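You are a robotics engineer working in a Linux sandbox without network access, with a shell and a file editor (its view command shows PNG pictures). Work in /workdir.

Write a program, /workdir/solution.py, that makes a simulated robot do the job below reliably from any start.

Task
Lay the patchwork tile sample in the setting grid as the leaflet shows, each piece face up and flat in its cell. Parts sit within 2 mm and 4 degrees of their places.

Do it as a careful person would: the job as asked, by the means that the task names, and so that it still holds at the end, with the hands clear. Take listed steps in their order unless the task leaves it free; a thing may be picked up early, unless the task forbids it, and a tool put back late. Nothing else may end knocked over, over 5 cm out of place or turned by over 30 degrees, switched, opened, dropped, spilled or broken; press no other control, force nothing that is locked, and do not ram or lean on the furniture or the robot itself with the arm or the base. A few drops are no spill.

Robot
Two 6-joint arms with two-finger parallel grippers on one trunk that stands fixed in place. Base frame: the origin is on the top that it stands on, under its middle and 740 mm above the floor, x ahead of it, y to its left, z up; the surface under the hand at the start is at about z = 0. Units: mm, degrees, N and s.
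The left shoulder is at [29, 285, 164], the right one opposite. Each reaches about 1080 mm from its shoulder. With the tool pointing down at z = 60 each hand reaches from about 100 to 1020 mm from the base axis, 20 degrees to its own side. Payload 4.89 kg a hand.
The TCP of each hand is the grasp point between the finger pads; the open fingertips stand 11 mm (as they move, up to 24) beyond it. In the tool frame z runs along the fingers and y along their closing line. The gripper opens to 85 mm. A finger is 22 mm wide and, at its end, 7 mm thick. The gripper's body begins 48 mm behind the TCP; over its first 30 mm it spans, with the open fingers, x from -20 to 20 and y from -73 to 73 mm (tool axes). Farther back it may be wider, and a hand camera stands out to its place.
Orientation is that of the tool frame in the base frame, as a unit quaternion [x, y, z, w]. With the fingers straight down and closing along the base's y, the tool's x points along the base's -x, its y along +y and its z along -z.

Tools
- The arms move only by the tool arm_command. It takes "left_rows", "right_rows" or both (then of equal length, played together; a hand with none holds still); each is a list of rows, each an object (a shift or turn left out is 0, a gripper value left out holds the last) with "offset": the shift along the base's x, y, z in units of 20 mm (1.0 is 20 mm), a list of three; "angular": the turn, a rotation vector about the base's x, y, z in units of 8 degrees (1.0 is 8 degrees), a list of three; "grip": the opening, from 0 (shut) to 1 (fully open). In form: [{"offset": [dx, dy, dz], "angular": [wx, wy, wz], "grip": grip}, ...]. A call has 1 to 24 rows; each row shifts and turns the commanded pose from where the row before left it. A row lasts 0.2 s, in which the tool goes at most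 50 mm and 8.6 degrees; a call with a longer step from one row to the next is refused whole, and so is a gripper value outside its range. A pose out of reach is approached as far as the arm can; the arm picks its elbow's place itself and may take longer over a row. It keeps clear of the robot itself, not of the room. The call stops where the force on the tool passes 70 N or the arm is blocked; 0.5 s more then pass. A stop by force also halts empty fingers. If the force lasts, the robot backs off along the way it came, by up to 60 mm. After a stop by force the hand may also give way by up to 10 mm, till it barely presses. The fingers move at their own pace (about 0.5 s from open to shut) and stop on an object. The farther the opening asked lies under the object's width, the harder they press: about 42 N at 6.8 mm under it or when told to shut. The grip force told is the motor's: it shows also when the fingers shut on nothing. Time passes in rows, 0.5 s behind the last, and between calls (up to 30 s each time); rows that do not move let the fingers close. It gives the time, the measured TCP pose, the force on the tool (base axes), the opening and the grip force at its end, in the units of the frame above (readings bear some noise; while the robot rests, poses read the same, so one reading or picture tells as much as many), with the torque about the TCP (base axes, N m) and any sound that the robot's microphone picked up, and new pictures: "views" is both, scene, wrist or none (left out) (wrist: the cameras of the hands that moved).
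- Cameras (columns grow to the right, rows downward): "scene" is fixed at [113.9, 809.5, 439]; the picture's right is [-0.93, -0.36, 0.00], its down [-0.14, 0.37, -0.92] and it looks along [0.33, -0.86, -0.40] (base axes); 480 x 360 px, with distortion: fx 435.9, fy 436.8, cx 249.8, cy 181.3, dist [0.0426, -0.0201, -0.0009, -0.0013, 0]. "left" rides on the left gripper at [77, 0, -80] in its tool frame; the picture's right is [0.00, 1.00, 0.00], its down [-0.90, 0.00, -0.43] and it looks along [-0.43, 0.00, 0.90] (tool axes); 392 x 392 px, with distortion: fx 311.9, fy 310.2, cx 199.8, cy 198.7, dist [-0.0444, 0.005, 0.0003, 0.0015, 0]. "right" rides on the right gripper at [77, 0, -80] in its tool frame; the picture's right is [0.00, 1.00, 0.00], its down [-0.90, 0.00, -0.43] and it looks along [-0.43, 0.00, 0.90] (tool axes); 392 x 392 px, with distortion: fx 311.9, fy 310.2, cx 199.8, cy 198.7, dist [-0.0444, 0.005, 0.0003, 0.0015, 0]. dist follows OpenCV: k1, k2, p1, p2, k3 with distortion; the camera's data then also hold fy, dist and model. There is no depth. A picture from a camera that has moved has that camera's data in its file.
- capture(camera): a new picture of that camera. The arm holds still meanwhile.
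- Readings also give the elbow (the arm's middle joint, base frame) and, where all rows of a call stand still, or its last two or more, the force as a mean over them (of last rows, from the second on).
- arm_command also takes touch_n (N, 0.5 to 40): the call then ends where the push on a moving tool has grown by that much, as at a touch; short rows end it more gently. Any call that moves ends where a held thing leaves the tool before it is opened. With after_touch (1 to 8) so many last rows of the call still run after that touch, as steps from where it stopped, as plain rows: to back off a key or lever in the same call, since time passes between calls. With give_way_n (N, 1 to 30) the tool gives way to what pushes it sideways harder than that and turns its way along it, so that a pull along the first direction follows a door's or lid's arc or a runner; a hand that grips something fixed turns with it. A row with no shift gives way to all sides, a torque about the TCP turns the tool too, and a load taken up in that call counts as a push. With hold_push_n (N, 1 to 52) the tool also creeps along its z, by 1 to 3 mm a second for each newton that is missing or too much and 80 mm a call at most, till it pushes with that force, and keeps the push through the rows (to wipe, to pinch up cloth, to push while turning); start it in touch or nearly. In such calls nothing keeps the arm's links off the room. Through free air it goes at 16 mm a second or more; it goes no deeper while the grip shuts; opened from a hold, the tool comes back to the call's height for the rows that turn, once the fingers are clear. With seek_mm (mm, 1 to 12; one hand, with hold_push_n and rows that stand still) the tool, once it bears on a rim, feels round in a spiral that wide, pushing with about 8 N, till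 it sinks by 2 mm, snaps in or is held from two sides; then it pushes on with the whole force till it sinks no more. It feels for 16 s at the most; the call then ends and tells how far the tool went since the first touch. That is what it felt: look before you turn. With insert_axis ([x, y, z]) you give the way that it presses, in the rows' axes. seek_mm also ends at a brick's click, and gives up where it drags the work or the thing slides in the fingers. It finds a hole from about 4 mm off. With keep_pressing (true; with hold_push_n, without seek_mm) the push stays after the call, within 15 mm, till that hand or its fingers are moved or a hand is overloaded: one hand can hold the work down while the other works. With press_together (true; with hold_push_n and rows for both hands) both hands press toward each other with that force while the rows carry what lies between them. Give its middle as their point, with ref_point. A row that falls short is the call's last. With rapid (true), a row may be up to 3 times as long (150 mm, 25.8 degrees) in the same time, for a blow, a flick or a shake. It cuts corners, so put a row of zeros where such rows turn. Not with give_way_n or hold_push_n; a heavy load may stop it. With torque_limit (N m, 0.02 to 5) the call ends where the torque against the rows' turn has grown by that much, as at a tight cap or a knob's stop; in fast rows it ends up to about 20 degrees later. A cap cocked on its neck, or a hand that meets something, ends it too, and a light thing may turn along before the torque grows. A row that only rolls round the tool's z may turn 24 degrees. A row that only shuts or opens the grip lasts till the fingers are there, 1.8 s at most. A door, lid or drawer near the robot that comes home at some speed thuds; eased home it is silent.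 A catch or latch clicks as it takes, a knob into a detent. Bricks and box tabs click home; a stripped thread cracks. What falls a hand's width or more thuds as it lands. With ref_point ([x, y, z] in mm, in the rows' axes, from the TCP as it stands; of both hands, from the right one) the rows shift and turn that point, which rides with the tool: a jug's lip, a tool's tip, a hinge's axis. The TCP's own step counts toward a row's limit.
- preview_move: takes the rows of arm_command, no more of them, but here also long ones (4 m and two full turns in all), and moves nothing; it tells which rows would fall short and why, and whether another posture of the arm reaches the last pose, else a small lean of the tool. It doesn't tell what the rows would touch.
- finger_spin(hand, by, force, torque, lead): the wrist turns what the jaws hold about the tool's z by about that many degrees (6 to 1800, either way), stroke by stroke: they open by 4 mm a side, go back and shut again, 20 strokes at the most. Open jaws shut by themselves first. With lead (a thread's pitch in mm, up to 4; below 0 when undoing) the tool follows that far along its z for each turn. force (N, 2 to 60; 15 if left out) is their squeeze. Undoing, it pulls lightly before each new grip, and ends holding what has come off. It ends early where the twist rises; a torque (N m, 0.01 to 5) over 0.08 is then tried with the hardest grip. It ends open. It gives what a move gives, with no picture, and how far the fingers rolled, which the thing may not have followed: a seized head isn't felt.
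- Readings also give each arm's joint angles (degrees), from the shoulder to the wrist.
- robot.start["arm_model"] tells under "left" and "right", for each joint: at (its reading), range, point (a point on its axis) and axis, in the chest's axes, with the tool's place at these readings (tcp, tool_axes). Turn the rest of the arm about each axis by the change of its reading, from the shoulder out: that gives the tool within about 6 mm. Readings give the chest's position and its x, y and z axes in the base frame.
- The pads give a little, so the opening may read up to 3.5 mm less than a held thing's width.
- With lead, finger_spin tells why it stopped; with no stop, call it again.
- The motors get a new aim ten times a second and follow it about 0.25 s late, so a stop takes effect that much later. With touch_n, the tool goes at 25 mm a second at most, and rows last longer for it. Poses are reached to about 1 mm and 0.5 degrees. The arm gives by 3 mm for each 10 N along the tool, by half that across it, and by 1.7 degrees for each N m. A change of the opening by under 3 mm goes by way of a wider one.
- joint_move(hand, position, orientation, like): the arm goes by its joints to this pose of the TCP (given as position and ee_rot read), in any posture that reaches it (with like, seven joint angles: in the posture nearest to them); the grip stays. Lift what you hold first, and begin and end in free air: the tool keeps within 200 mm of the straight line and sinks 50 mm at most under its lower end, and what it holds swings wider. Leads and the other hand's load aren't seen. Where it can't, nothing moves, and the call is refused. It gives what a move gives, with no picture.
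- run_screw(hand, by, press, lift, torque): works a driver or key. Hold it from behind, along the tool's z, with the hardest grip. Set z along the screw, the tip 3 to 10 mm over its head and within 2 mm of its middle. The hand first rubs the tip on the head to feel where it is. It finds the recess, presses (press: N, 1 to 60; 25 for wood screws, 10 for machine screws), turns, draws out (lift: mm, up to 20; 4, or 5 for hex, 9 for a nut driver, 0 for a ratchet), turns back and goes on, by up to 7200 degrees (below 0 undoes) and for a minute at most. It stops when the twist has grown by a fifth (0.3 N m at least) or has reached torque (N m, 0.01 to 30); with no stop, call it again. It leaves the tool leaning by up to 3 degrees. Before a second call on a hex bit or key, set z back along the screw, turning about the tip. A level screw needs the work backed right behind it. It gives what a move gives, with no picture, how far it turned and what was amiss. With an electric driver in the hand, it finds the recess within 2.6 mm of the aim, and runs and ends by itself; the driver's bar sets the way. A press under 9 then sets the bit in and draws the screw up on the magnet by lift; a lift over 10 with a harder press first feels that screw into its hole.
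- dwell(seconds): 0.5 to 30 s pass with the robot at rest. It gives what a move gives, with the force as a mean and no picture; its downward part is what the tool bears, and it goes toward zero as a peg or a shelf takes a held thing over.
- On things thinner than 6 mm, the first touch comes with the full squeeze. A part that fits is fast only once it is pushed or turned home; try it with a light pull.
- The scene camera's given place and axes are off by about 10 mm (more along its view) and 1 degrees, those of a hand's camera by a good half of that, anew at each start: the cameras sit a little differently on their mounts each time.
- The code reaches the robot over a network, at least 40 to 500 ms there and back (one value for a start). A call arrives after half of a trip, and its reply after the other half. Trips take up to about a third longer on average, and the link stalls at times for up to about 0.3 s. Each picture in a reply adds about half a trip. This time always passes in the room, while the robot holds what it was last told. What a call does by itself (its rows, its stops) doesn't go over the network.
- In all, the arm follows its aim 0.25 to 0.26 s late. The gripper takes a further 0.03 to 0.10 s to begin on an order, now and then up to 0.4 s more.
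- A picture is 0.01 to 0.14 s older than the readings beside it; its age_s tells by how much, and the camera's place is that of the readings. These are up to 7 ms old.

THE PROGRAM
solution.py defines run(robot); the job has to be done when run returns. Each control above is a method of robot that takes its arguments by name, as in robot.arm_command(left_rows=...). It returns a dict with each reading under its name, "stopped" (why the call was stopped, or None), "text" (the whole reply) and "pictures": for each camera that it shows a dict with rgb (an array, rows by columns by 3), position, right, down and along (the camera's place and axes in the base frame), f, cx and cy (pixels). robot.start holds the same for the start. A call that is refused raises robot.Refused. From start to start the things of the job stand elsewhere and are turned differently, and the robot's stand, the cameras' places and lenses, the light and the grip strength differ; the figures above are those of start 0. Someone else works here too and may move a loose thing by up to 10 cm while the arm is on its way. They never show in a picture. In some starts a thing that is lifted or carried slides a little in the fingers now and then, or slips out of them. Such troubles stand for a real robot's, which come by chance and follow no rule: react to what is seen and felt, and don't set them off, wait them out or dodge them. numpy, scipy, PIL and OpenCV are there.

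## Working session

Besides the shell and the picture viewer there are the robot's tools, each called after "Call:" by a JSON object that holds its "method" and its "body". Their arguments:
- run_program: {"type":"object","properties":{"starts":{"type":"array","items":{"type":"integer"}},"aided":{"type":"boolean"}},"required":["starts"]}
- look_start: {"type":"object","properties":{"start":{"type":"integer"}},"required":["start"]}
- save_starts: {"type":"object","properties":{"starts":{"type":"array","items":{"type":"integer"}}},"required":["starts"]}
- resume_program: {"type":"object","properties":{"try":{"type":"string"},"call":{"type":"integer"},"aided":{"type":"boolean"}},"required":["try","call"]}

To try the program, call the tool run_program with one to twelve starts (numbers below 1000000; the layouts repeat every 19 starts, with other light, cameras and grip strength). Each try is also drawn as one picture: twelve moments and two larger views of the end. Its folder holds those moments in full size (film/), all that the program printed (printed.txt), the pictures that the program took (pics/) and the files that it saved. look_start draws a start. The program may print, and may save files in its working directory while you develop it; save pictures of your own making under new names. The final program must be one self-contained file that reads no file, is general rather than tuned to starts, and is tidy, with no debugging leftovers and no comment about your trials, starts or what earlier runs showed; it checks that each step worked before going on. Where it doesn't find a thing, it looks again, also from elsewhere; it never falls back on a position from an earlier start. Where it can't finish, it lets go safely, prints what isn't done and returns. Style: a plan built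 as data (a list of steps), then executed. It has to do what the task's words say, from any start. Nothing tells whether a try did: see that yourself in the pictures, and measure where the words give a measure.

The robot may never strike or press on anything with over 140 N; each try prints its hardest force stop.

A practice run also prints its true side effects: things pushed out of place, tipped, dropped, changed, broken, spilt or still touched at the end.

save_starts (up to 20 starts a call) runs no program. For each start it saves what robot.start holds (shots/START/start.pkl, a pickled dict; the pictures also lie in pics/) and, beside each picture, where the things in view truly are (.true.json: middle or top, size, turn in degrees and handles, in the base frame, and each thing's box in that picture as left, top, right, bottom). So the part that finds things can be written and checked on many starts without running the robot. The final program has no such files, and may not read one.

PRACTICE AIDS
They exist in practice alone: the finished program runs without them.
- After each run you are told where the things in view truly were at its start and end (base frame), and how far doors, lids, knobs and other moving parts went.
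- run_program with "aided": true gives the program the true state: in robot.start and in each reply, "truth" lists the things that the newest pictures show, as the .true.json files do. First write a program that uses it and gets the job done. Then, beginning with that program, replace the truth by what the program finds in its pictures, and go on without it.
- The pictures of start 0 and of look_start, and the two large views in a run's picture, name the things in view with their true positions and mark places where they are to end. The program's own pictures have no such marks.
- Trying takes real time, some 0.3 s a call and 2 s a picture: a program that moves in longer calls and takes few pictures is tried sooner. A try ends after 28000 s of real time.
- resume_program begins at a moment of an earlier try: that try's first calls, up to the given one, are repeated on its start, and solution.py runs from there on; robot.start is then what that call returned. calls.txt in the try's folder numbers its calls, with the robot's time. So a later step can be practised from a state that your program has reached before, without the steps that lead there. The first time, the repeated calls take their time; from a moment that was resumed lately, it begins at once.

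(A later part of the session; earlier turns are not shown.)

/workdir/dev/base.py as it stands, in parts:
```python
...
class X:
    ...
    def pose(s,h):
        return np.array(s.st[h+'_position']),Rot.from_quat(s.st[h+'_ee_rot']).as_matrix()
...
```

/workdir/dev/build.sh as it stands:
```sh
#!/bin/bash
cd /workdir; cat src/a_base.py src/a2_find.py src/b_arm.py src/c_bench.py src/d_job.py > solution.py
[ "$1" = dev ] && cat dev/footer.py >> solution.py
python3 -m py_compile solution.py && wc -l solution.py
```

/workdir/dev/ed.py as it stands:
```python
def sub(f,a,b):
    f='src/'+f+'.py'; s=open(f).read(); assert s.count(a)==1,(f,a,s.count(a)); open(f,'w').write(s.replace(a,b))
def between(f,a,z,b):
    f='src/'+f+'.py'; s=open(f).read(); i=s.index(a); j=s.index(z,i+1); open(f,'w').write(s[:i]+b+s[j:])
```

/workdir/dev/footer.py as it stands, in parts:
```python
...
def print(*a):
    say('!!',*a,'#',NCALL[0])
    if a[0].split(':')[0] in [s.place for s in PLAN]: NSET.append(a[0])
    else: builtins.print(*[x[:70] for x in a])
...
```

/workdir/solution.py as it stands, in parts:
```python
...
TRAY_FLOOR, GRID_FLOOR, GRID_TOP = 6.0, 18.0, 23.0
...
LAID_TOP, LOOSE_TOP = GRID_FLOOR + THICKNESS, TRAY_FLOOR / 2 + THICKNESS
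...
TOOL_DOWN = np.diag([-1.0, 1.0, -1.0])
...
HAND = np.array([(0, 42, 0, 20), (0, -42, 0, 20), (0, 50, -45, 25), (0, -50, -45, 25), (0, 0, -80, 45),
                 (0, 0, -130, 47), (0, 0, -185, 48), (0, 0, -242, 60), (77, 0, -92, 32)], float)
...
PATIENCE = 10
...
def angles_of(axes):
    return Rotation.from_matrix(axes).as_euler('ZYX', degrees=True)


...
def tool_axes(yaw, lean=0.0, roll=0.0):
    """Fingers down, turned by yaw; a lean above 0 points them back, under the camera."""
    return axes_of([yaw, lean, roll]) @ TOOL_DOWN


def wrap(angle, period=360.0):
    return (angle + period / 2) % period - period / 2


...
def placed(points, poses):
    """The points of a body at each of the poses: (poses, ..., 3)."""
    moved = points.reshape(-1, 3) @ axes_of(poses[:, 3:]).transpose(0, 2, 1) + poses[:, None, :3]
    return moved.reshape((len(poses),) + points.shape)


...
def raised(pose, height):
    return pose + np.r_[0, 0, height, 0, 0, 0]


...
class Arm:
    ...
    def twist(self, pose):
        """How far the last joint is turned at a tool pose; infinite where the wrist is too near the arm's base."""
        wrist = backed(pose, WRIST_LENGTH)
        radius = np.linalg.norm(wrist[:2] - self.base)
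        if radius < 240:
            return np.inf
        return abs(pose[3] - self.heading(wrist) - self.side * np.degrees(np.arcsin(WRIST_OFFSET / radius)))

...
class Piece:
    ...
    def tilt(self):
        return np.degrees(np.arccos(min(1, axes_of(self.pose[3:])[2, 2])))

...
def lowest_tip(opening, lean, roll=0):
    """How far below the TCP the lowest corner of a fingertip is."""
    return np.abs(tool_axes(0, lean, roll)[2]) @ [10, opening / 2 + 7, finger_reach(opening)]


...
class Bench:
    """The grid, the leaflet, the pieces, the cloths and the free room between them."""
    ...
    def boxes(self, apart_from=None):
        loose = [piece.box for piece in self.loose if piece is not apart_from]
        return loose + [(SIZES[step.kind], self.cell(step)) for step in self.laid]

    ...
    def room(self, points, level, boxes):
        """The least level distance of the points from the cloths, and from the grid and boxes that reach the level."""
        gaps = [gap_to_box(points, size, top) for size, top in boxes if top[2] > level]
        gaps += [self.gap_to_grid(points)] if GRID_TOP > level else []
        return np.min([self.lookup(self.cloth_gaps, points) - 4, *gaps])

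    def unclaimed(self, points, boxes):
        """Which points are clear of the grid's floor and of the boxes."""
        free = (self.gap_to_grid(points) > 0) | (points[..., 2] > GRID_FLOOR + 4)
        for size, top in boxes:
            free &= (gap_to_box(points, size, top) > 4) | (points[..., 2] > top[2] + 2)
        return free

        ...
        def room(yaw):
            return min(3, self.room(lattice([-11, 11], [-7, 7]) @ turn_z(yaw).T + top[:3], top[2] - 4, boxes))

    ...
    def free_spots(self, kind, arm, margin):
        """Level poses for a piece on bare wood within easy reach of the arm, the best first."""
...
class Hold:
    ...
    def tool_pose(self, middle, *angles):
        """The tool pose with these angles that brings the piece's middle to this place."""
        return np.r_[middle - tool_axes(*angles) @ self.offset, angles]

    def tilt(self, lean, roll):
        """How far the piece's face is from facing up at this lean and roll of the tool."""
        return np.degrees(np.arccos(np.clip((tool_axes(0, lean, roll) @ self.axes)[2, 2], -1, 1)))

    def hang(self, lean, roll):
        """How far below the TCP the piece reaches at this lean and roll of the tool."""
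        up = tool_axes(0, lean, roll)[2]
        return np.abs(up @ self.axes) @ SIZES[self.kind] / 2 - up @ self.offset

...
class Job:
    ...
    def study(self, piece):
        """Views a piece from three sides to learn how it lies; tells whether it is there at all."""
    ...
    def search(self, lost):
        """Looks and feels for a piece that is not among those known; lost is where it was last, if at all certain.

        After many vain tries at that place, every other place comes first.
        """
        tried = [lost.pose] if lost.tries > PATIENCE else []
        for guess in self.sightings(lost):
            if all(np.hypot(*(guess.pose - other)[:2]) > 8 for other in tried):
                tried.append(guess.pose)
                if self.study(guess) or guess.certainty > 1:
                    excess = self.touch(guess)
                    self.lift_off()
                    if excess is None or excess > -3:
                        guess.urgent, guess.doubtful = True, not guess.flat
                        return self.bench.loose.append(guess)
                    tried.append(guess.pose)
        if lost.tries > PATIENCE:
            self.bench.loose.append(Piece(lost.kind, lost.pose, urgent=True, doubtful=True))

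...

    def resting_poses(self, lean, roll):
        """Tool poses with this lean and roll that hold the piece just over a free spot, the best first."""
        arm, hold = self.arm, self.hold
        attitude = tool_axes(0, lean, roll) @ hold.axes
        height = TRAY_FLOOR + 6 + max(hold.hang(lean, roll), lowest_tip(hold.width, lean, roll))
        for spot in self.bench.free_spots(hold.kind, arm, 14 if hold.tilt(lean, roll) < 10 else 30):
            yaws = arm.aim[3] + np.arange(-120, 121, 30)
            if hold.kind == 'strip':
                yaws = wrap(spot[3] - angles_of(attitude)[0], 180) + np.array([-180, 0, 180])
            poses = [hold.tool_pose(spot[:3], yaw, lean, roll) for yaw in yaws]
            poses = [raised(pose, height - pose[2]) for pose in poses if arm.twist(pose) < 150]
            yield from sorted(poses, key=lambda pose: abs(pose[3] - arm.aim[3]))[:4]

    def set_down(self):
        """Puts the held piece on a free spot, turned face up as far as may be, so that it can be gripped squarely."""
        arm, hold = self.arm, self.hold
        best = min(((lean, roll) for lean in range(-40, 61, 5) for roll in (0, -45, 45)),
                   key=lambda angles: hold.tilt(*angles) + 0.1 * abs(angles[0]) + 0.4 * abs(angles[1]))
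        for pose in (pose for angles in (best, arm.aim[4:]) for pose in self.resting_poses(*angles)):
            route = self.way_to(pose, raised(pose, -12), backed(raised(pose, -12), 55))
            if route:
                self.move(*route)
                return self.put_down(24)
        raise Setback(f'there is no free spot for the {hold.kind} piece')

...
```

```bash
cd /workdir && export OMP_NUM_THREADS=1 OPENBLAS_NUM_THREADS=1 && grep -n "def placed" -A6 src/*.py && python3 - <<'P'
import sys; sys.path.insert(0,'dev')
from ed import *
sub('c_bench','''    def unclaimed(self, points, boxes):''','''    def cramped(self, pose):
        """Whether the gripper's body hangs so low at this tool pose that it meets the grid, a piece or a cloth."""
        balls, radii = placed(HAND[2:, :3] @ TOOL_DOWN, pose[None])[0], HAND[2:, 3]
        return any(ball[2] - radius < LAID_TOP and self.room(ball, ball[2] - radius, self.boxes()) < radius
                   for ball, radius in zip(balls, radii))

    def unclaimed(self, points, boxes):''')
between('d_job','''    def resting_poses(self, lean, roll):''','''    def set_down(self):''','''    def resting_poses(self, lean, roll):
        """Tool poses with this lean and roll that hold the piece just over a free spot, the best first."""
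        def cramped(pose):
            return self.bench.cramped(raised(pose, -12))

        arm, hold, found = self.arm, self.hold, []
        attitude = tool_axes(0, lean, roll) @ hold.axes
        height = TRAY_FLOOR + 6 + max(hold.hang(lean, roll), lowest_tip(hold.width, lean, roll))
        for spot in self.bench.free_spots(hold.kind, arm, 14 if hold.tilt(lean, roll) < 10 else 30):
            yaws = arm.aim[3] + np.arange(-120, 121, 30)
            if hold.kind == 'strip':
                yaws = wrap(spot[3] - angles_of(attitude)[0], 180) + np.array([-180, 0, 180])
            poses = [hold.tool_pose(spot[:3], yaw, lean, roll) for yaw in yaws]
            poses = [raised(pose, height - pose[2]) for pose in poses if arm.twist(pose) < 150]
            found += sorted(poses, key=lambda pose: (cramped(pose), abs(pose[3] - arm.aim[3])))[:4]
        return sorted(found, key=cramped)

''')
sub('d_job','''        After many vain tries at that place, every other place comes first.
        """''','''        After many vain tries at that place, every other place comes first. Since a study can mislead, every third
        search takes a sure guess just as it was seen.
        """''')
sub('d_job','''                if self.study(guess) or guess.certainty > 1:
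''','''                sure = guess.certainty > 1
                if sure and lost.tries % 3 == 2 or self.study(guess) or sure:
''')
sub('d_job','''                        guess.urgent, guess.doubtful = True, not guess.flat
''','''                        guess.urgent, guess.doubtful, guess.tries = True, not guess.flat, lost.tries % PATIENCE
''')
P
sed -i 's/^MAXDROP,PWILD,PDROP=.*/MAXDROP,PWILD,PDROP=6,.5,dict(tile=.05,strip=.45,corner=.6)/' dev/stress.py
dev/build.sh dev && cat dev/stress.py >> solution.py && python3 - <<'P'
import sys,pickle; sys.path.insert(0,'/workdir')
import solution as S, numpy as np
b=S.Bench(); b.grid=np.array([350,-150,0.]); b.cloth_gaps=np.full(b.floor.shape[:2],200.,np.float32)
for p in ([181,-106,30,57,0,45],[181,-106,30,57,0,-45],[181,-106,30,-20,0,45],[190,-117,24,0,30,0],[190,-117,20,0,60,0],[190,-117,26,0,0,0]):
    print(p,b.cramped(np.array(p,float)))
P
```

```text
src/a_base.py:232:def placed(points, poses):
src/a_base.py-233-    """The points of a body at each of the poses: (poses, ..., 3)."""
src/a_base.py-234-    moved = points.reshape(-1, 3) @ axes_of(poses[:, 3:]).transpose(0, 2, 1) + poses[:, None, :3]
src/a_base.py-235-    return moved.reshape((len(poses),) + points.shape)
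src/a_base.py-236-
src/a_base.py-237-
src/a_base.py-238-@cache
1847 solution.py
[181, -106, 30, 57, 0, 45] True
[181, -106, 30, 57, 0, -45] False
[181, -106, 30, -20, 0, 45] False
[190, -117, 24, 0, 30, 0] False
[190, -117, 20, 0, 60, 0] True
[190, -117, 26, 0, 0, 0] False
```

Call:
{"method": "run_program", "body": {"starts": [3,7,1,5,9,16], "aided": true}}

```text
start 3: the program ran to its end; ended at 2779 s after 1536 calls; force stops 1, the hardest at 70 N; side effects: none; picture: runs/028_start3/film.png
truly, at the start (base frame, mm): flower tile middle [348.0, 139.0, 13.0], turned -105.0 degrees; diamond tile middle [268.0, 317.0, 13.0], turned -88.0 degrees; diamond tile middle [352.0, 230.0, 13.0], turned -118.0 degrees; scroll tile middle [280.0, 242.0, 13.0], turned 92.0 degrees; wheel tile middle [268.0, 153.0, 13.0], turned -88.0 degrees; flower tile middle [174.0, 87.0, 7.0], turned -49.0 degrees; wheel tile middle [589.0, 237.0, 7.0], turned -122.0 degrees; star tile middle [374.0, 339.0, 15.0], turned -97.0 degrees; border strip middle [378.0, -249.0, 13.0], turned -87.0 degrees; corner piece middle [251.0, -387.0, 13.0], turned 116.0 degrees; border strip middle [381.0, -306.0, 13.0], turned -87.0 degrees; corner piece middle [266.0, -244.0, 13.0], turned -133.0 degrees; border strip middle [384.0, -363.0, 13.0], turned -87.0 degrees; border strip middle [387.0, -420.0, 13.0], turned -87.0 degrees; corner piece middle [250.0, -444.0, 13.0], turned -30.0 degrees; tile leaflet middle [625.0, -45.0, 133.0], turned -91.0 degrees
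truly, at the end (base frame, mm): star tile middle [404.0, 0.0, 25.0], turned 90.0 degrees; flower tile middle [296.0, 0.0, 25.0], turned -90.0 degrees; diamond tile middle [350.0, 0.0, 25.0], turned -90.0 degrees; diamond tile middle [404.0, -109.0, 25.0], turned -91.0 degrees; scroll tile middle [350.0, -55.0, 25.0], turned 90.0 degrees; wheel tile middle [350.0, -108.0, 25.0], turned -180.0 degrees; flower tile middle [404.0, -55.0, 25.0], turned 0.0 degrees; wheel tile middle [296.0, -54.0, 25.0], turned -90.0 degrees; star tile middle [296.0, -109.0, 25.0], turned 180.0 degrees; border strip middle [445.0, -54.0, 25.0], turned 0.0 degrees; corner piece middle [251.0, -387.0, 13.0], turned 116.0 degrees; border strip middle [389.0, 137.0, 13.0], turned -93.0 degrees; corner piece middle [266.0, -244.0, 13.0], turned -133.0 degrees; border strip middle [320.0, 165.0, 13.0], turned -93.0 degrees; corner piece middle [155.0, -292.0, 7.0], turned -46.0 degrees; border strip middle [387.0, -420.0, 13.0], turned -87.0 degrees
Stopped: left border: too many setbacks.
Not done: strip, left border; strip, right border; strip, near border;
VERDICT 7 bad ['left border', 'right border'] worst [1.5 0.  1. ]
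33 setbacks

start 7: the program ran to its end; ended at 2155 s after 1099 calls; force stops 0; side effects: none; picture: runs/028_start7/film.png
truly, at the start (base frame, mm): star tile middle [114.0, 122.0, 7.0], turned -17.0 degrees; flower tile middle [364.0, 65.0, 13.0], turned 99.0 degrees; diamond tile middle [445.0, 43.0, 13.0], turned 105.0 degrees; diamond tile middle [285.0, 38.0, 13.0], turned 177.0 degrees; scroll tile middle [432.0, 217.0, 13.0], turned -90.0 degrees; wheel tile middle [514.0, 189.0, 7.0], turned -86.0 degrees; flower tile middle [283.0, 115.0, 13.0], turned 153.0 degrees; wheel tile middle [432.0, 135.0, 13.0], turned -90.0 degrees; star tile middle [350.0, 217.0, 13.0], turned -88.0 degrees; border strip middle [382.0, -349.0, 13.0], turned -90.0 degrees; corner piece middle [169.0, -170.0, 7.0], turned 85.0 degrees; border strip middle [382.0, -406.0, 13.0], turned -90.0 degrees; corner piece middle [198.0, -390.0, 7.0], turned -89.0 degrees; border strip middle [382.0, -463.0, 13.0], turned -90.0 degrees; border strip middle [382.0, -520.0, 13.0], turned -90.0 degrees; tile leaflet middle [637.0, -115.0, 133.0], turned -86.0 degrees
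truly, at the end (base frame, mm): star tile middle [405.0, -101.0, 25.0], turned 0.0 degrees; flower tile middle [404.0, -155.0, 25.0], turned 1.0 degrees; diamond tile middle [350.0, -101.0, 25.0], turned 90.0 degrees; diamond tile middle [404.0, -208.0, 25.0], turned 90.0 degrees; scroll tile middle [350.0, -155.0, 25.0], turned 180.0 degrees; wheel tile middle [296.0, -155.0, 25.0], turned -180.0 degrees; flower tile middle [297.0, -101.0, 25.0], turned 90.0 degrees; wheel tile middle [350.0, -208.0, 25.0], turned -180.0 degrees; star tile middle [296.0, -209.0, 25.0], turned -180.0 degrees; border strip middle [445.0, -155.0, 25.0], turned 0.0 degrees; corner piece middle [255.0, -250.0, 25.0], turned 90.0 degrees; border strip middle [350.0, -60.0, 25.0], turned 90.0 degrees; corner piece middle [445.0, -60.0, 25.0], turned -90.0 degrees; border strip middle [350.0, -250.0, 25.0], turned -90.0 degrees; corner piece middle [446.0, -250.0, 25.0], turned 0.0 degrees; border strip middle [255.0, -155.0, 25.0], turned 0.0 degrees
All pieces are laid.
VERDICT 0 bad [] worst [1.3 0.  1. ]
9 setbacks

start 1: the program ran to its end; ended at 2062 s after 1159 calls; force stops 0; side effects: none; picture: runs/028_start1/film.png
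truly, at the start (base frame, mm): star tile middle [167.0, 77.0, 7.0], turned 32.0 degrees; flower tile middle [256.0, 325.0, 13.0], turned -85.0 degrees; diamond tile middle [628.0, 353.0, 7.0], turned -13.0 degrees; diamond tile middle [662.0, 458.0, 7.0], turned 154.0 degrees; scroll tile middle [264.0, 418.0, 13.0], turned -17.0 degrees; wheel tile middle [164.0, 301.0, 7.0], turned -91.0 degrees; flower tile middle [149.0, 223.0, 7.0], turned -142.0 degrees; wheel tile middle [412.0, 417.0, 13.0], turned 10.0 degrees; star tile middle [342.0, 270.0, 13.0], turned -37.0 degrees; border strip middle [382.0, -150.0, 13.0], turned -90.0 degrees; corner piece middle [171.0, -143.0, 7.0], turned 154.0 degrees; border strip middle [382.0, -207.0, 13.0], turned -90.0 degrees; corner piece middle [113.0, -200.0, 7.0], turned 174.0 degrees; border strip middle [382.0, -264.0, 13.0], turned -90.0 degrees; corner piece middle [268.0, -330.0, 13.0], turned -105.0 degrees; border strip middle [382.0, -321.0, 13.0], turned -90.0 degrees
truly, at the end (base frame, mm): star tile middle [404.0, 99.0, 25.0], turned 0.0 degrees; flower tile middle [297.0, 99.0, 25.0], turned -90.0 degrees; diamond tile middle [404.0, -9.0, 25.0], turned 90.0 degrees; diamond tile middle [350.0, 100.0, 25.0], turned 180.0 degrees; scroll tile middle [350.0, 46.0, 25.0], turned 0.0 degrees; wheel tile middle [350.0, -9.0, 25.0], turned 0.0 degrees; flower tile middle [404.0, 45.0, 25.0], turned -90.0 degrees; wheel tile middle [297.0, 45.0, 25.0], turned 0.0 degrees; star tile middle [297.0, -9.0, 25.0], turned -90.0 degrees; border strip middle [445.0, 45.0, 25.0], turned 0.0 degrees; border strip middle [350.0, 140.0, 25.0], turned -90.0 degrees; border strip middle [350.0, -50.0, 25.0], turned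 -90.0 degrees; corner piece middle [445.0, -50.0, 25.0], turned -90.0 degrees; corner piece middle [446.0, 140.0, 25.0], turned 0.0 degrees; fingertip towel middle [454.0, 579.0, 19.0]; blue pyjama top middle [324.0, -500.0, 29.0]
All pieces are laid.
VERDICT 1 bad ['far left corner'] worst [1.8 0.  1. ]
10 setbacks

start 5: the program ran to its end; ended at 1275 s after 779 calls; force stops 0; side effects: none; picture: runs/028_start5/film.png
truly, at the start (base frame, mm): star tile middle [259.0, 242.0, 13.0], turned -52.0 degrees; flower tile middle [432.0, 253.0, 13.0], turned -90.0 degrees; diamond tile middle [269.0, 352.0, 13.0], turned -164.0 degrees; diamond tile middle [157.0, 323.0, 7.0], turned 86.0 degrees; scroll tile middle [633.0, 449.0, 7.0], turned 152.0 degrees; wheel tile middle [146.0, 239.0, 7.0], turned 176.0 degrees; flower tile middle [555.0, 338.0, 7.0], turned -64.0 degrees; wheel tile middle [361.0, 288.0, 13.0], turned 61.0 degrees; star tile middle [447.0, 414.0, 13.0], turned 161.0 degrees; border strip middle [390.0, -143.0, 13.0], turned -93.0 degrees; corner piece middle [430.0, -189.0, 13.0], turned 127.0 degrees; border strip middle [178.0, -206.0, 7.0], turned 16.0 degrees; corner piece middle [292.0, -189.0, 13.0], turned -74.0 degrees; border strip middle [385.0, -257.0, 13.0], turned -93.0 degrees; corner piece middle [337.0, -192.0, 13.0], turned 20.0 degrees; border strip middle [382.0, -314.0, 13.0], turned -93.0 degrees
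truly, at the end (base frame, mm): star tile middle [404.0, 99.0, 25.0], turned 0.0 degrees; flower tile middle [404.0, 45.0, 25.0], turned -90.0 degrees; diamond tile middle [350.0, 99.0, 25.0], turned 180.0 degrees; diamond tile middle [404.0, -9.0, 25.0], turned 90.0 degrees; scroll tile middle [350.0, 45.0, 25.0], turned -179.0 degrees; wheel tile middle [350.0, -9.0, 25.0], turned -180.0 degrees; flower tile middle [296.0, 99.0, 25.0], turned -90.0 degrees; wheel tile middle [296.0, 45.0, 25.0], turned 90.0 degrees; star tile middle [296.0, -9.0, 25.0], turned 90.0 degrees; border strip middle [445.0, 45.0, 25.0], turned 0.0 degrees; border strip middle [350.0, 140.0, 25.0], turned 90.0 degrees; corner piece middle [445.0, 140.0, 25.0], turned -90.0 degrees; border strip middle [350.0, -50.0, 25.0], turned -90.0 degrees; corner piece middle [445.0, -50.0, 25.0], turned -1.0 degrees; fingertip towel middle [454.0, 579.0, 19.0]; blue pyjama top middle [324.0, -500.0, 29.0]
All pieces are laid.
VERDICT 1 bad ['near right corner'] worst [0.6 0.  1. ]
5 setbacks

start 9: the program ran to its end; ended at 1896 s after 1159 calls; force stops 0; side effects: none; picture: runs/028_start9/film.png
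truly, at the start (base frame, mm): star tile middle [300.0, 335.0, 13.0], turned -92.0 degrees; flower tile middle [397.0, 356.0, 13.0], turned 161.0 degrees; diamond tile middle [91.0, 269.0, 7.0], turned 64.0 degrees; diamond tile middle [300.0, 253.0, 13.0], turned -92.0 degrees; scroll tile middle [590.0, 414.0, 7.0], turned -154.0 degrees; wheel tile middle [218.0, 253.0, 13.0], turned -88.0 degrees; flower tile middle [224.0, 363.0, 13.0], turned -87.0 degrees; wheel tile middle [594.0, 285.0, 7.0], turned 96.0 degrees; star tile middle [300.0, 417.0, 13.0], turned -88.0 degrees; border strip middle [332.0, -150.0, 13.0], turned -90.0 degrees; corner piece middle [97.0, -315.0, 7.0], turned -73.0 degrees; border strip middle [332.0, -207.0, 13.0], turned -90.0 degrees; corner piece middle [102.0, -234.0, 7.0], turned 70.0 degrees; border strip middle [294.0, -265.0, 13.0], turned 84.0 degrees; corner piece middle [159.0, -374.0, 7.0], turned 148.0 degrees; border strip middle [332.0, -321.0, 13.0], turned -90.0 degrees
truly, at the end (base frame, mm): star tile middle [354.0, 99.0, 25.0], turned -89.0 degrees; flower tile middle [354.0, 45.0, 25.0], turned -179.0 degrees; diamond tile middle [300.0, 98.0, 25.0], turned 90.0 degrees; diamond tile middle [354.0, -9.0, 25.0], turned -90.0 degrees; scroll tile middle [301.0, 45.0, 25.0], turned 180.0 degrees; wheel tile middle [300.0, -9.0, 25.0], turned -90.0 degrees; flower tile middle [246.0, 99.0, 25.0], turned -90.0 degrees; wheel tile middle [246.0, 45.0, 25.0], turned 89.0 degrees; star tile middle [246.0, -9.0, 25.0], turned -180.0 degrees; border strip middle [395.0, 45.0, 25.0], turned 0.0 degrees; corner piece middle [205.0, -50.0, 25.0], turned 0.0 degrees; border strip middle [300.0, 140.0, 25.0], turned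 -90.0 degrees; corner piece middle [395.0, 140.0, 25.0], turned -90.0 degrees; border strip middle [301.0, -50.0, 25.0], turned 90.0 degrees; corner piece middle [395.0, -50.0, 25.0], turned 90.0 degrees; border strip middle [206.0, 45.0, 25.0], turned 0.0 degrees
All pieces are laid.
VERDICT 2 bad ['far left corner', 'near left corner'] worst [1.6 0.  1. ]
6 setbacks

start 16: the program ran to its end; ended at 1532 s after 884 calls; force stops 0; side effects: none; picture: runs/028_start16/film.png
truly, at the start (base frame, mm): star tile middle [364.0, 213.0, 13.0], turned -179.0 degrees; flower tile middle [359.0, 124.0, 13.0], turned -3.0 degrees; diamond tile middle [147.0, 10.0, 7.0], turned 176.0 degrees; diamond tile middle [136.0, 255.0, 7.0], turned -96.0 degrees; scroll tile middle [638.0, 158.0, 7.0], turned -158.0 degrees; wheel tile middle [279.0, 73.0, 13.0], turned -101.0 degrees; flower tile middle [156.0, 152.0, 7.0], turned 78.0 degrees; wheel tile middle [434.0, 98.0, 13.0], turned -7.0 degrees; star tile middle [353.0, 41.0, 13.0], turned 171.0 degrees; border strip middle [382.0, -349.0, 13.0], turned -90.0 degrees; border strip middle [382.0, -406.0, 13.0], turned -90.0 degrees; border strip middle [382.0, -463.0, 13.0], turned -90.0 degrees; corner piece middle [256.0, -430.0, 13.0], turned -170.0 degrees; border strip middle [382.0, -520.0, 13.0], turned -90.0 degrees; corner piece middle [484.0, -601.0, 7.0], turned 132.0 degrees; blue pyjama top middle [324.0, -700.0, 29.0]
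truly, at the end (base frame, mm): star tile middle [296.0, -209.0, 25.0], turned 90.0 degrees; flower tile middle [404.0, -155.0, 25.0], turned -90.0 degrees; diamond tile middle [404.0, -209.0, 25.0], turned 180.0 degrees; diamond tile middle [350.0, -101.0, 25.0], turned -180.0 degrees; scroll tile middle [350.0, -155.0, 25.0], turned 90.0 degrees; wheel tile middle [350.0, -209.0, 25.0], turned 180.0 degrees; flower tile middle [296.0, -101.0, 25.0], turned 0.0 degrees; wheel tile middle [296.0, -155.0, 25.0], turned -90.0 degrees; star tile middle [404.0, -101.0, 25.0], turned 90.0 degrees; border strip middle [445.0, -155.0, 25.0], turned 0.0 degrees; corner piece middle [255.0, -250.0, 25.0], turned -90.0 degrees; border strip middle [350.0, -60.0, 25.0], turned -90.0 degrees; corner piece middle [445.0, -60.0, 25.0], turned 0.0 degrees; border strip middle [350.0, -250.0, 25.0], turned -90.0 degrees; corner piece middle [445.0, -250.0, 25.0], turned 179.0 degrees; border strip middle [255.0, -155.0, 25.0], turned 0.0 degrees
All pieces are laid.
VERDICT 1 bad ['near left corner'] worst [0.5 0.  1. ]
7 setbacks
```

```bash
cd /workdir; dev/build.sh >/dev/null; for s in 1 5 9 16; do grep -h VERDICT runs/028_start$s/trace.txt | cut -c1-200; done; grep -n "LAID far border" runs/028_start3/trace.txt; awk '/LAID far border/{f=1} f' runs/028_start3/trace.txt | sed -E 's/ +/ /g; s/\[ /[/g; s/ \]/]/g' | grep -v -E " top |\[\]$" | cut -c1-150 | head -120
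```

```text
VERDICT [('far left corner', array([189.4,   0. ,   1. ]))] [1.8 0.  1. ]
VERDICT [('near right corner', array([190.2,   0. ,   1. ]))] [0.6 0.  1. ]
VERDICT [('far left corner', array([  1.1,   0. , 180. ])), ('near left corner', array([190.2,   0. ,   0. ]))] [1.6 0.  1. ]
VERDICT [('near left corner', array([189.8,   0. ,   0. ]))] [0.5 0.  1. ]
144:LAID far border t 1286 # 559
LAID far border t 1286 # 559
 grip strip right [380.6 -306.8 31.1 3.2 0. 0.] turn 0 shift 0 open 37 sq True room 18 cost 0.1 legs 2 # 560
 confirm pic 108 [380.5 -306.2 19.5 3.3 0. 0.] 1.6 err [-0.5 -0.2 -0.5 0.3]
 confirm pic 109 [380.5 -306.2 19.9 3.3 0. 0.] 1.49 err [-0.5 -0.2 -0.1 0.3]
 took [380.5 -306.2 20. 3.3 0. 0.] 1.49 w 24.0 err [-0.5 -0.2 0. 0.3]
DROPPED strip [374.8 -171.4]
!! left border: the strip piece slipped from the fingers # 572
 grid pic 110 [0.08, 0.16, 0.07] 0.77
 strangers pic 111 [(374, -170, 36, 2, 0, 0, 1.8), (374, -170, 37, 2, 0, 0, 1.8)]
 study strip True [375. -170.4 36.7 2.1 0. -1.3] 1.78 pic 114 err [-0. -0.5 -0.3 0.1]
 touch strip 0.4
 grip strip right [375. -170.4 48.6 2.1 0. 0.] turn 0 shift 0 open 37 sq True room 196 cost 0.6 legs 1 # 595
 confirm pic 115 [374.8 -170.3 36.1 2.1 0. 0.] 1.55 err [-0.2 -0.3 -0.9 0.1]
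 confirm pic 116 [374.6 -170.4 36.8 2.2 0. 0.] 1.48 err [-0.4 -0.4 -0.2 0.2]
 took [374.6 -170.4 36.8 2.2 0. 0.] 1.48 w 24.3 err [-0.4 -0.4 -0.2 0.2]
DROPPED strip wild [370.8 -74.3]
!! left border: the strip piece slipped from the fingers # 609
 grid pic 117 [0.09, 0.2, 0.03] 0.88
 strangers pic 118 [(353, -148, 36, 0, 0, 0, 1.3), (367, -147, 51, 0, 0, 0, 1.2)]
 study strip True [345.7 -157.6 32.3 0.1 1. 64.3] 1.33 pic 121 err [-25.4 -95.3 -9.8 -0.9]
 touch strip -21.7
 study strip True [356.5 -157.8 32.6 -0.1 -0. 64.4] 1.22 pic 124 err [-14.5 -95.5 -9.4 -1.1]
 touch strip -22.4
 strangers pic 125 [(367, -148, 51, 0, 0, 0, 1.2), (355, -147, 32, 0, 0, 0, 1.1)]
 strangers pic 129 [(374, -386, 21, 3, 0, 0, 0.9), (386, -387, 19, 3, 0, 0, 0.8), (394, -388, 15, 3, 0, 0, 0.8), (407, -386, 18, 2, 0, 0, 0.8)]
 study-side [0.9 4.8 -85.3] -> [0.9 4.8 -85.3] prior tilt 0
 study strip True [350.5 -154.2 50. 0.9 4.8 -85.3] 1.0 pic 152 err [-20.4 -105.2 10.4 -0.1]
 touch strip -23.5
 study strip False [374.3 -387. 21.9 3.2 0. 0.] 0.88 pic 155 err [-9.7 -24. 1.9 0.2]
 study strip False [386.7 -387.6 19.9 3.4 0. 0.] 0.82 pic 158 err [2.7 -24.6 -0.1 0.4]
 grip strip right [383.7 -364.4 30.9 3.3 0. 0.] turn 0 shift 0 open 37 sq True room 17 cost 0.3 legs 1 # 765
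 confirm pic 159 [383.6 -363.3 19.5 3.3 0. 0.] 1.6 err [-0.4 -0.3 -0.5 0.3]
 confirm pic 160 [383.6 -363.2 19.9 3.3 0. 0.] 1.5 err [-0.4 -0.2 -0.1 0.3]
 took [383.6 -363.2 20. 3.3 0. 0.] 1.5 w 24.1 err [-0.4 -0.2 0. 0.3]
 astray right [365.3 40.6 66.9 0.3 -0.1 0.] [366.5 -19.8 70.2 0.9 0. -0.3] stopped in row 11 (right hand): the force on the tool passed its limit
!! left border: the right arm stopped short (None) # 779
 set down [189.1 -36.9 17. 90.1 0. 0.] tool [90.3 0.2 0.] doubt False
 grid pic 161 [0.57, 0.3, -0.09] 0.7
 grip strip right [189.1 -36.9 28.9 90.1 0. 0.] turn 0 shift 0 open 37 sq True room 9 cost 0.6 legs 1 # 790
 confirm pic 162 [188.8 -36.7 13.7 90.2 0. 0.] 1.51 err [-0.2 -0.7 -0.3 0.2]
 confirm pic 163 [188.9 -36.5 14. 90.2 0. 0.] 1.5 err [-0.1 -0.5 -0. 0.2]
 took [188.9 -36.5 14. 90.2 0. 0.] 1.5 w 23.8 err [-0.1 -0.5 0. 0.2]
 put_in pic 164 [366. 41. 55.9 0.1 0.4 0.] 1.35 inhand [0.8 0.4 11.1] err [-0. -0. 0.9 0.1]
 touched [351.3 39.8 57. -0. -0.5 0.] [351.4 40.4 62.6 0.1 -0.2 -0.2] stopped in row 3 (right hand): the force on the tool changed by as much as was a
!! left border: something is in the way in the cell # 802
 set down [323.9 133.4 17. -15. 0. 0.] tool [-15.1 -0.2 0.1] doubt False
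 grid pic 165 [0.01, 0.12, 0.06] 0.78
 grip strip left [323.9 133.4 28.9 -15. 0. 0.] turn 0 shift 0 open 37 sq True room 34 cost 0.2 legs 1 # 815
 confirm pic 166 [323.8 133. 21.6 -14.9 0. 0.] 1.68 err [-0.2 -0. -0.4 0.1] TILT 3
 confirm pic 167 [324. 133.1 21.8 -14.9 0. 0.] 1.6 err [-0. 0.1 -0.2 0.1] TILT 3
 took [324.5 133. 20. -14.9 0. 0.] 1.6 w 24.0 err [0.5 0. -2. 0.1] TILT 3
DROPPED strip [351.8 71.3]
!! left border: the strip piece slipped from the fingers # 830
 grid pic 168 [-0.26, 0.01, 0.02] 0.78
 strangers pic 169 [(353, 96, 24, 11, 0, 0, 1.8), (353, 96, 22, 11, 0, 0, 1.8), (353, 47, 36, 7, -2, 13, 1.8), (353, 47, 35, 7, -2, 13, 1.8)]
 study strip True [353.1 96.6 23.1 11.5 -1. 6.] 1.81 pic 172 err [-1. -0.6 0.1 -0.5] TILT 175
 touch strip 0.1
 study strip True [353.1 96.7 22.7 11.4 -1. 6.5] 1.81 pic 175 err [-0.9 -0.5 -0.2 0.4] TILT 174
 grip strip left [387.4 103.7 35.3 11.4 0. 0.] turn 0 shift 35 open 38 sq False room 4 cost 13.8 legs 1 # 862
 astray left [387.4 103.7 74.3 11.4 0. 0.] [386.3 102.8 73.5 11.5 0.1 -0.1] stopped in row 6 (left hand): the held thing left the tool; the comman
!! left border: the strip piece slipped from the fingers # 867
 grid pic 176 [-0.18, -0.22, -0.03] 0.79
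 strangers pic 177 [(358, 83, 16, 0, 0, 0, 1.6)]
 study strip False [358.4 83.1 16.1 -0.2 0. 0.] 1.59 pic 180 err [-0.6 0.1 2.1 0.8] TILT 180
 touch strip -1.9
 touch strip -2.0
 stir [358.6 83.1 37.9 0.2 0. 0.] [259.9 83.5 37.9 0.2 -0.1 -0.]
 drag strip [-100. 0.3 0. 0. 0. 0.]
 grid pic 181 [-0.42, -1.09, 0.13] 0.72
 study strip True [268.5 84.7 13.7 0.7 0. 0.2] 1.59 pic 184 
 grip strip left [208.5 83.9 25.9 0.7 0. 0.] turn 0 shift -60 open 37 sq False room 3 cost 13.8 legs 1 # 912
 confirm pic 185 [267.9 83. 13.7 0.3 0. 0.] 1.54 
 confirm pic 186 [267.7 82.9 14.8 -0. 0. 0.] 1.45 
 touched [208.1 82.9 25.9 -0. 0. 0.] [208.8 83. 31.6 0.2 0.1 0.] stopped in row 5 (left hand): the force on the tool changed by as much as was asked; 
 took [268.1 82.9 14. -0. 0. 0.] 1.45 w 23.8 
 set down [179.8 64.4 17. -90.1 0. 0.] tool [-90.1 -0.2 0.2] doubt False
 grid pic 187 [-0.3, 0.06, 0.03] 0.8
 grip strip left [179.8 64.4 28.9 -90.1 0. 0.] turn 0 shift 0 open 37 sq True room 17 cost 0.7 legs 1 # 931
 confirm pic 188 [179.9 64. 13.1 -90. 0. 0.] 1.91 err [-0.1 0. -0.9 0.] TILT 180
 confirm pic 189 [179.9 64.2 13.6 -90. 0. 0.] 1.71 err [-0.1 0.2 -0.4 0.] TILT 180
 took [179.8 64.2 14. -90. 0. 0.] 1.71 w 23.8 err [-0.2 0.2 0. 0.] TILT 180
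 put_in pic 190 [364.7 40.6 56.7 0. 0.1 0.] 1.5 inhand [0.6 0.2 10.9] err [-0.3 0.6 0.7 0.] TILT 180
 touched [350.1 39.6 56.9 0.1 -0.2 0.] [349.5 39.1 62.7 -0. -0.2 0.1] stopped in row 3 (left hand): the force on the tool changed by as much as was as
!! left border: something is in the way in the cell # 945
 set down [325.2 135.3 17. -14.8 0. 0.] tool [-14.8 -0.1 -0.1] doubt False
 grid pic 191 [-0.38, 0.03, 0.01] 0.8
 grip strip left [325.2 135.3 28.9 -14.8 0. 0.] turn 0 shift 0 open 37 sq True room 36 cost 0.2 legs 1 # 956
 confirm pic 192 [325.4 135.2 21.6 -14.6 0. 0.] 1.68 err [-0.6 0.2 -0.4 0.4] TILT 177
 confirm pic 193 [325.4 135.2 22.1 -14.6 0. 0.] 1.59 err [-0.6 0.2 0.1 0.4] TILT 177
 took [325.9 135.1 20. -14.6 0. 0.] 1.59 w 24.4 err [-0.1 0.1 -2. 0.4] TILT 177
 put_in pic 194 [365.4 40.4 56.7 -0. 0. 0.] 1.5 inhand [1.4 0.5 9.6] err [-0.6 0.4 0.7 -0.] TILT 178
 touched [350.8 39.3 56.9 0.2 -0.2 0.] [350.9 39.9 61.3 0.1 -0.2 -0.] stopped in row 3 (left hand): the force on the tool changed by as much as was as
!! left border: something is in the way in the cell # 970
 set down [322.9 133.7 17. -14.9 0. 0.] tool [-14.8 -0.2 0.] doubt False
 grid pic 195 [-0.17, -0.21, -0.04] 0.81
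 grip strip left [322.9 133.7 28.9 -14.9 0. 0.] turn 0 shift 0 open 37 sq True room 34 cost 0.2 legs 1 # 981
 confirm pic 196 [323.6 133.9 21.5 -14.9 0. 0.] 1.69 err [-0.4 -0.1 -0.5 0.1] TILT 177
 confirm pic 197 [323.3 134. 22.1 -14.9 0. 0.] 1.59 err [-0.7 -0. 0.1 0.1] TILT 177
 took [323.8 133.8 20. -14.9 0. 0.] 1.59 w 24.0 err [-0.2 -0.2 -2. 0.1] TILT 177
DROPPED strip wild [331.1 118.2]
!! left border: the strip piece slipped from the fingers # 996
 grid pic 198 [-0.13, 0.14, 0.03] 0.81
 strangers pic 199 [(339, 162, 19, 167, 0, 0, 1.7), (355, 49, 38, 5, 0, 0, 1.7)]
 study strip True [338.6 162.1 19.8 167.8 0.2 2.3] 1.69 pic 202 err [-0.4 -0.2 -0.2 -0.2]
 touch strip 0.2
 grip strip left [338.6 162.1 31.7 -12.2 0. 0.] turn -180 shift 0 open 38 sq True room 62 cost 0.7 legs 1 # 1019
 confirm pic 203 [338.3 162.2 19.5 167.8 0. 0.] 1.67 err [-0.7 0.2 -0.5 -0.2]
 confirm pic 204 [338.5 162.2 19.7 167.8 0. 0.] 1.59 err [-0.5 0.2 -0.3 -0.2]
!! left border: the strip piece slipped from the fingers # 1030
 grid pic 205 [-0.01, 0.02, -0.03] 0.81
 strangers pic 206 [(352, 49, 40, 7, 0, 12, 1.8), (337, 166, 19, 167, 0, 0, 1.7), (354, 47, 35, 6, 0, 0, 1.4)]
 study strip True [353.9 47.5 36.3 8.1 -1.4 12.5] 1.78 pic 209 err [-0.1 0.1 0.5 0.1] TILT 11
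 touch strip 0.9
 study strip True [353.6 47.5 36. 8.1 -1.6 11.6] 1.78 pic 212 err [-0.4 -0.1 0.1 0.1] TILT 11
 grip strip left [413. 55.9 49.6 8.1 0. 0.] turn 0 shift 60 open 33 sq False room 196 cost 16.1 legs 1 # 1062
 took [353.6 47.5 36. 8.1 -1.6 11.6] 1.78 w 25.5 err [-0.4 -0.1 0.1 0.1] TILT 11
 set down [369.1 135.1 17. 0.1 0. 0.] tool [0.1 0.1 -0.2] doubt False
 grid pic 213 [-0.16, -0.04, -0.02] 0.9
 grip strip left [369.1 135.1 28.9 0.1 0. 0.] turn 0 shift 0 open 37 sq True room 38 cost 0.4 legs 1 # 1077
 confirm pic 214 [369.6 129.1 18.7 -3.7 -0.7 -0.4] 1.65 err [-0.3 0. -1.3 0.3]
```

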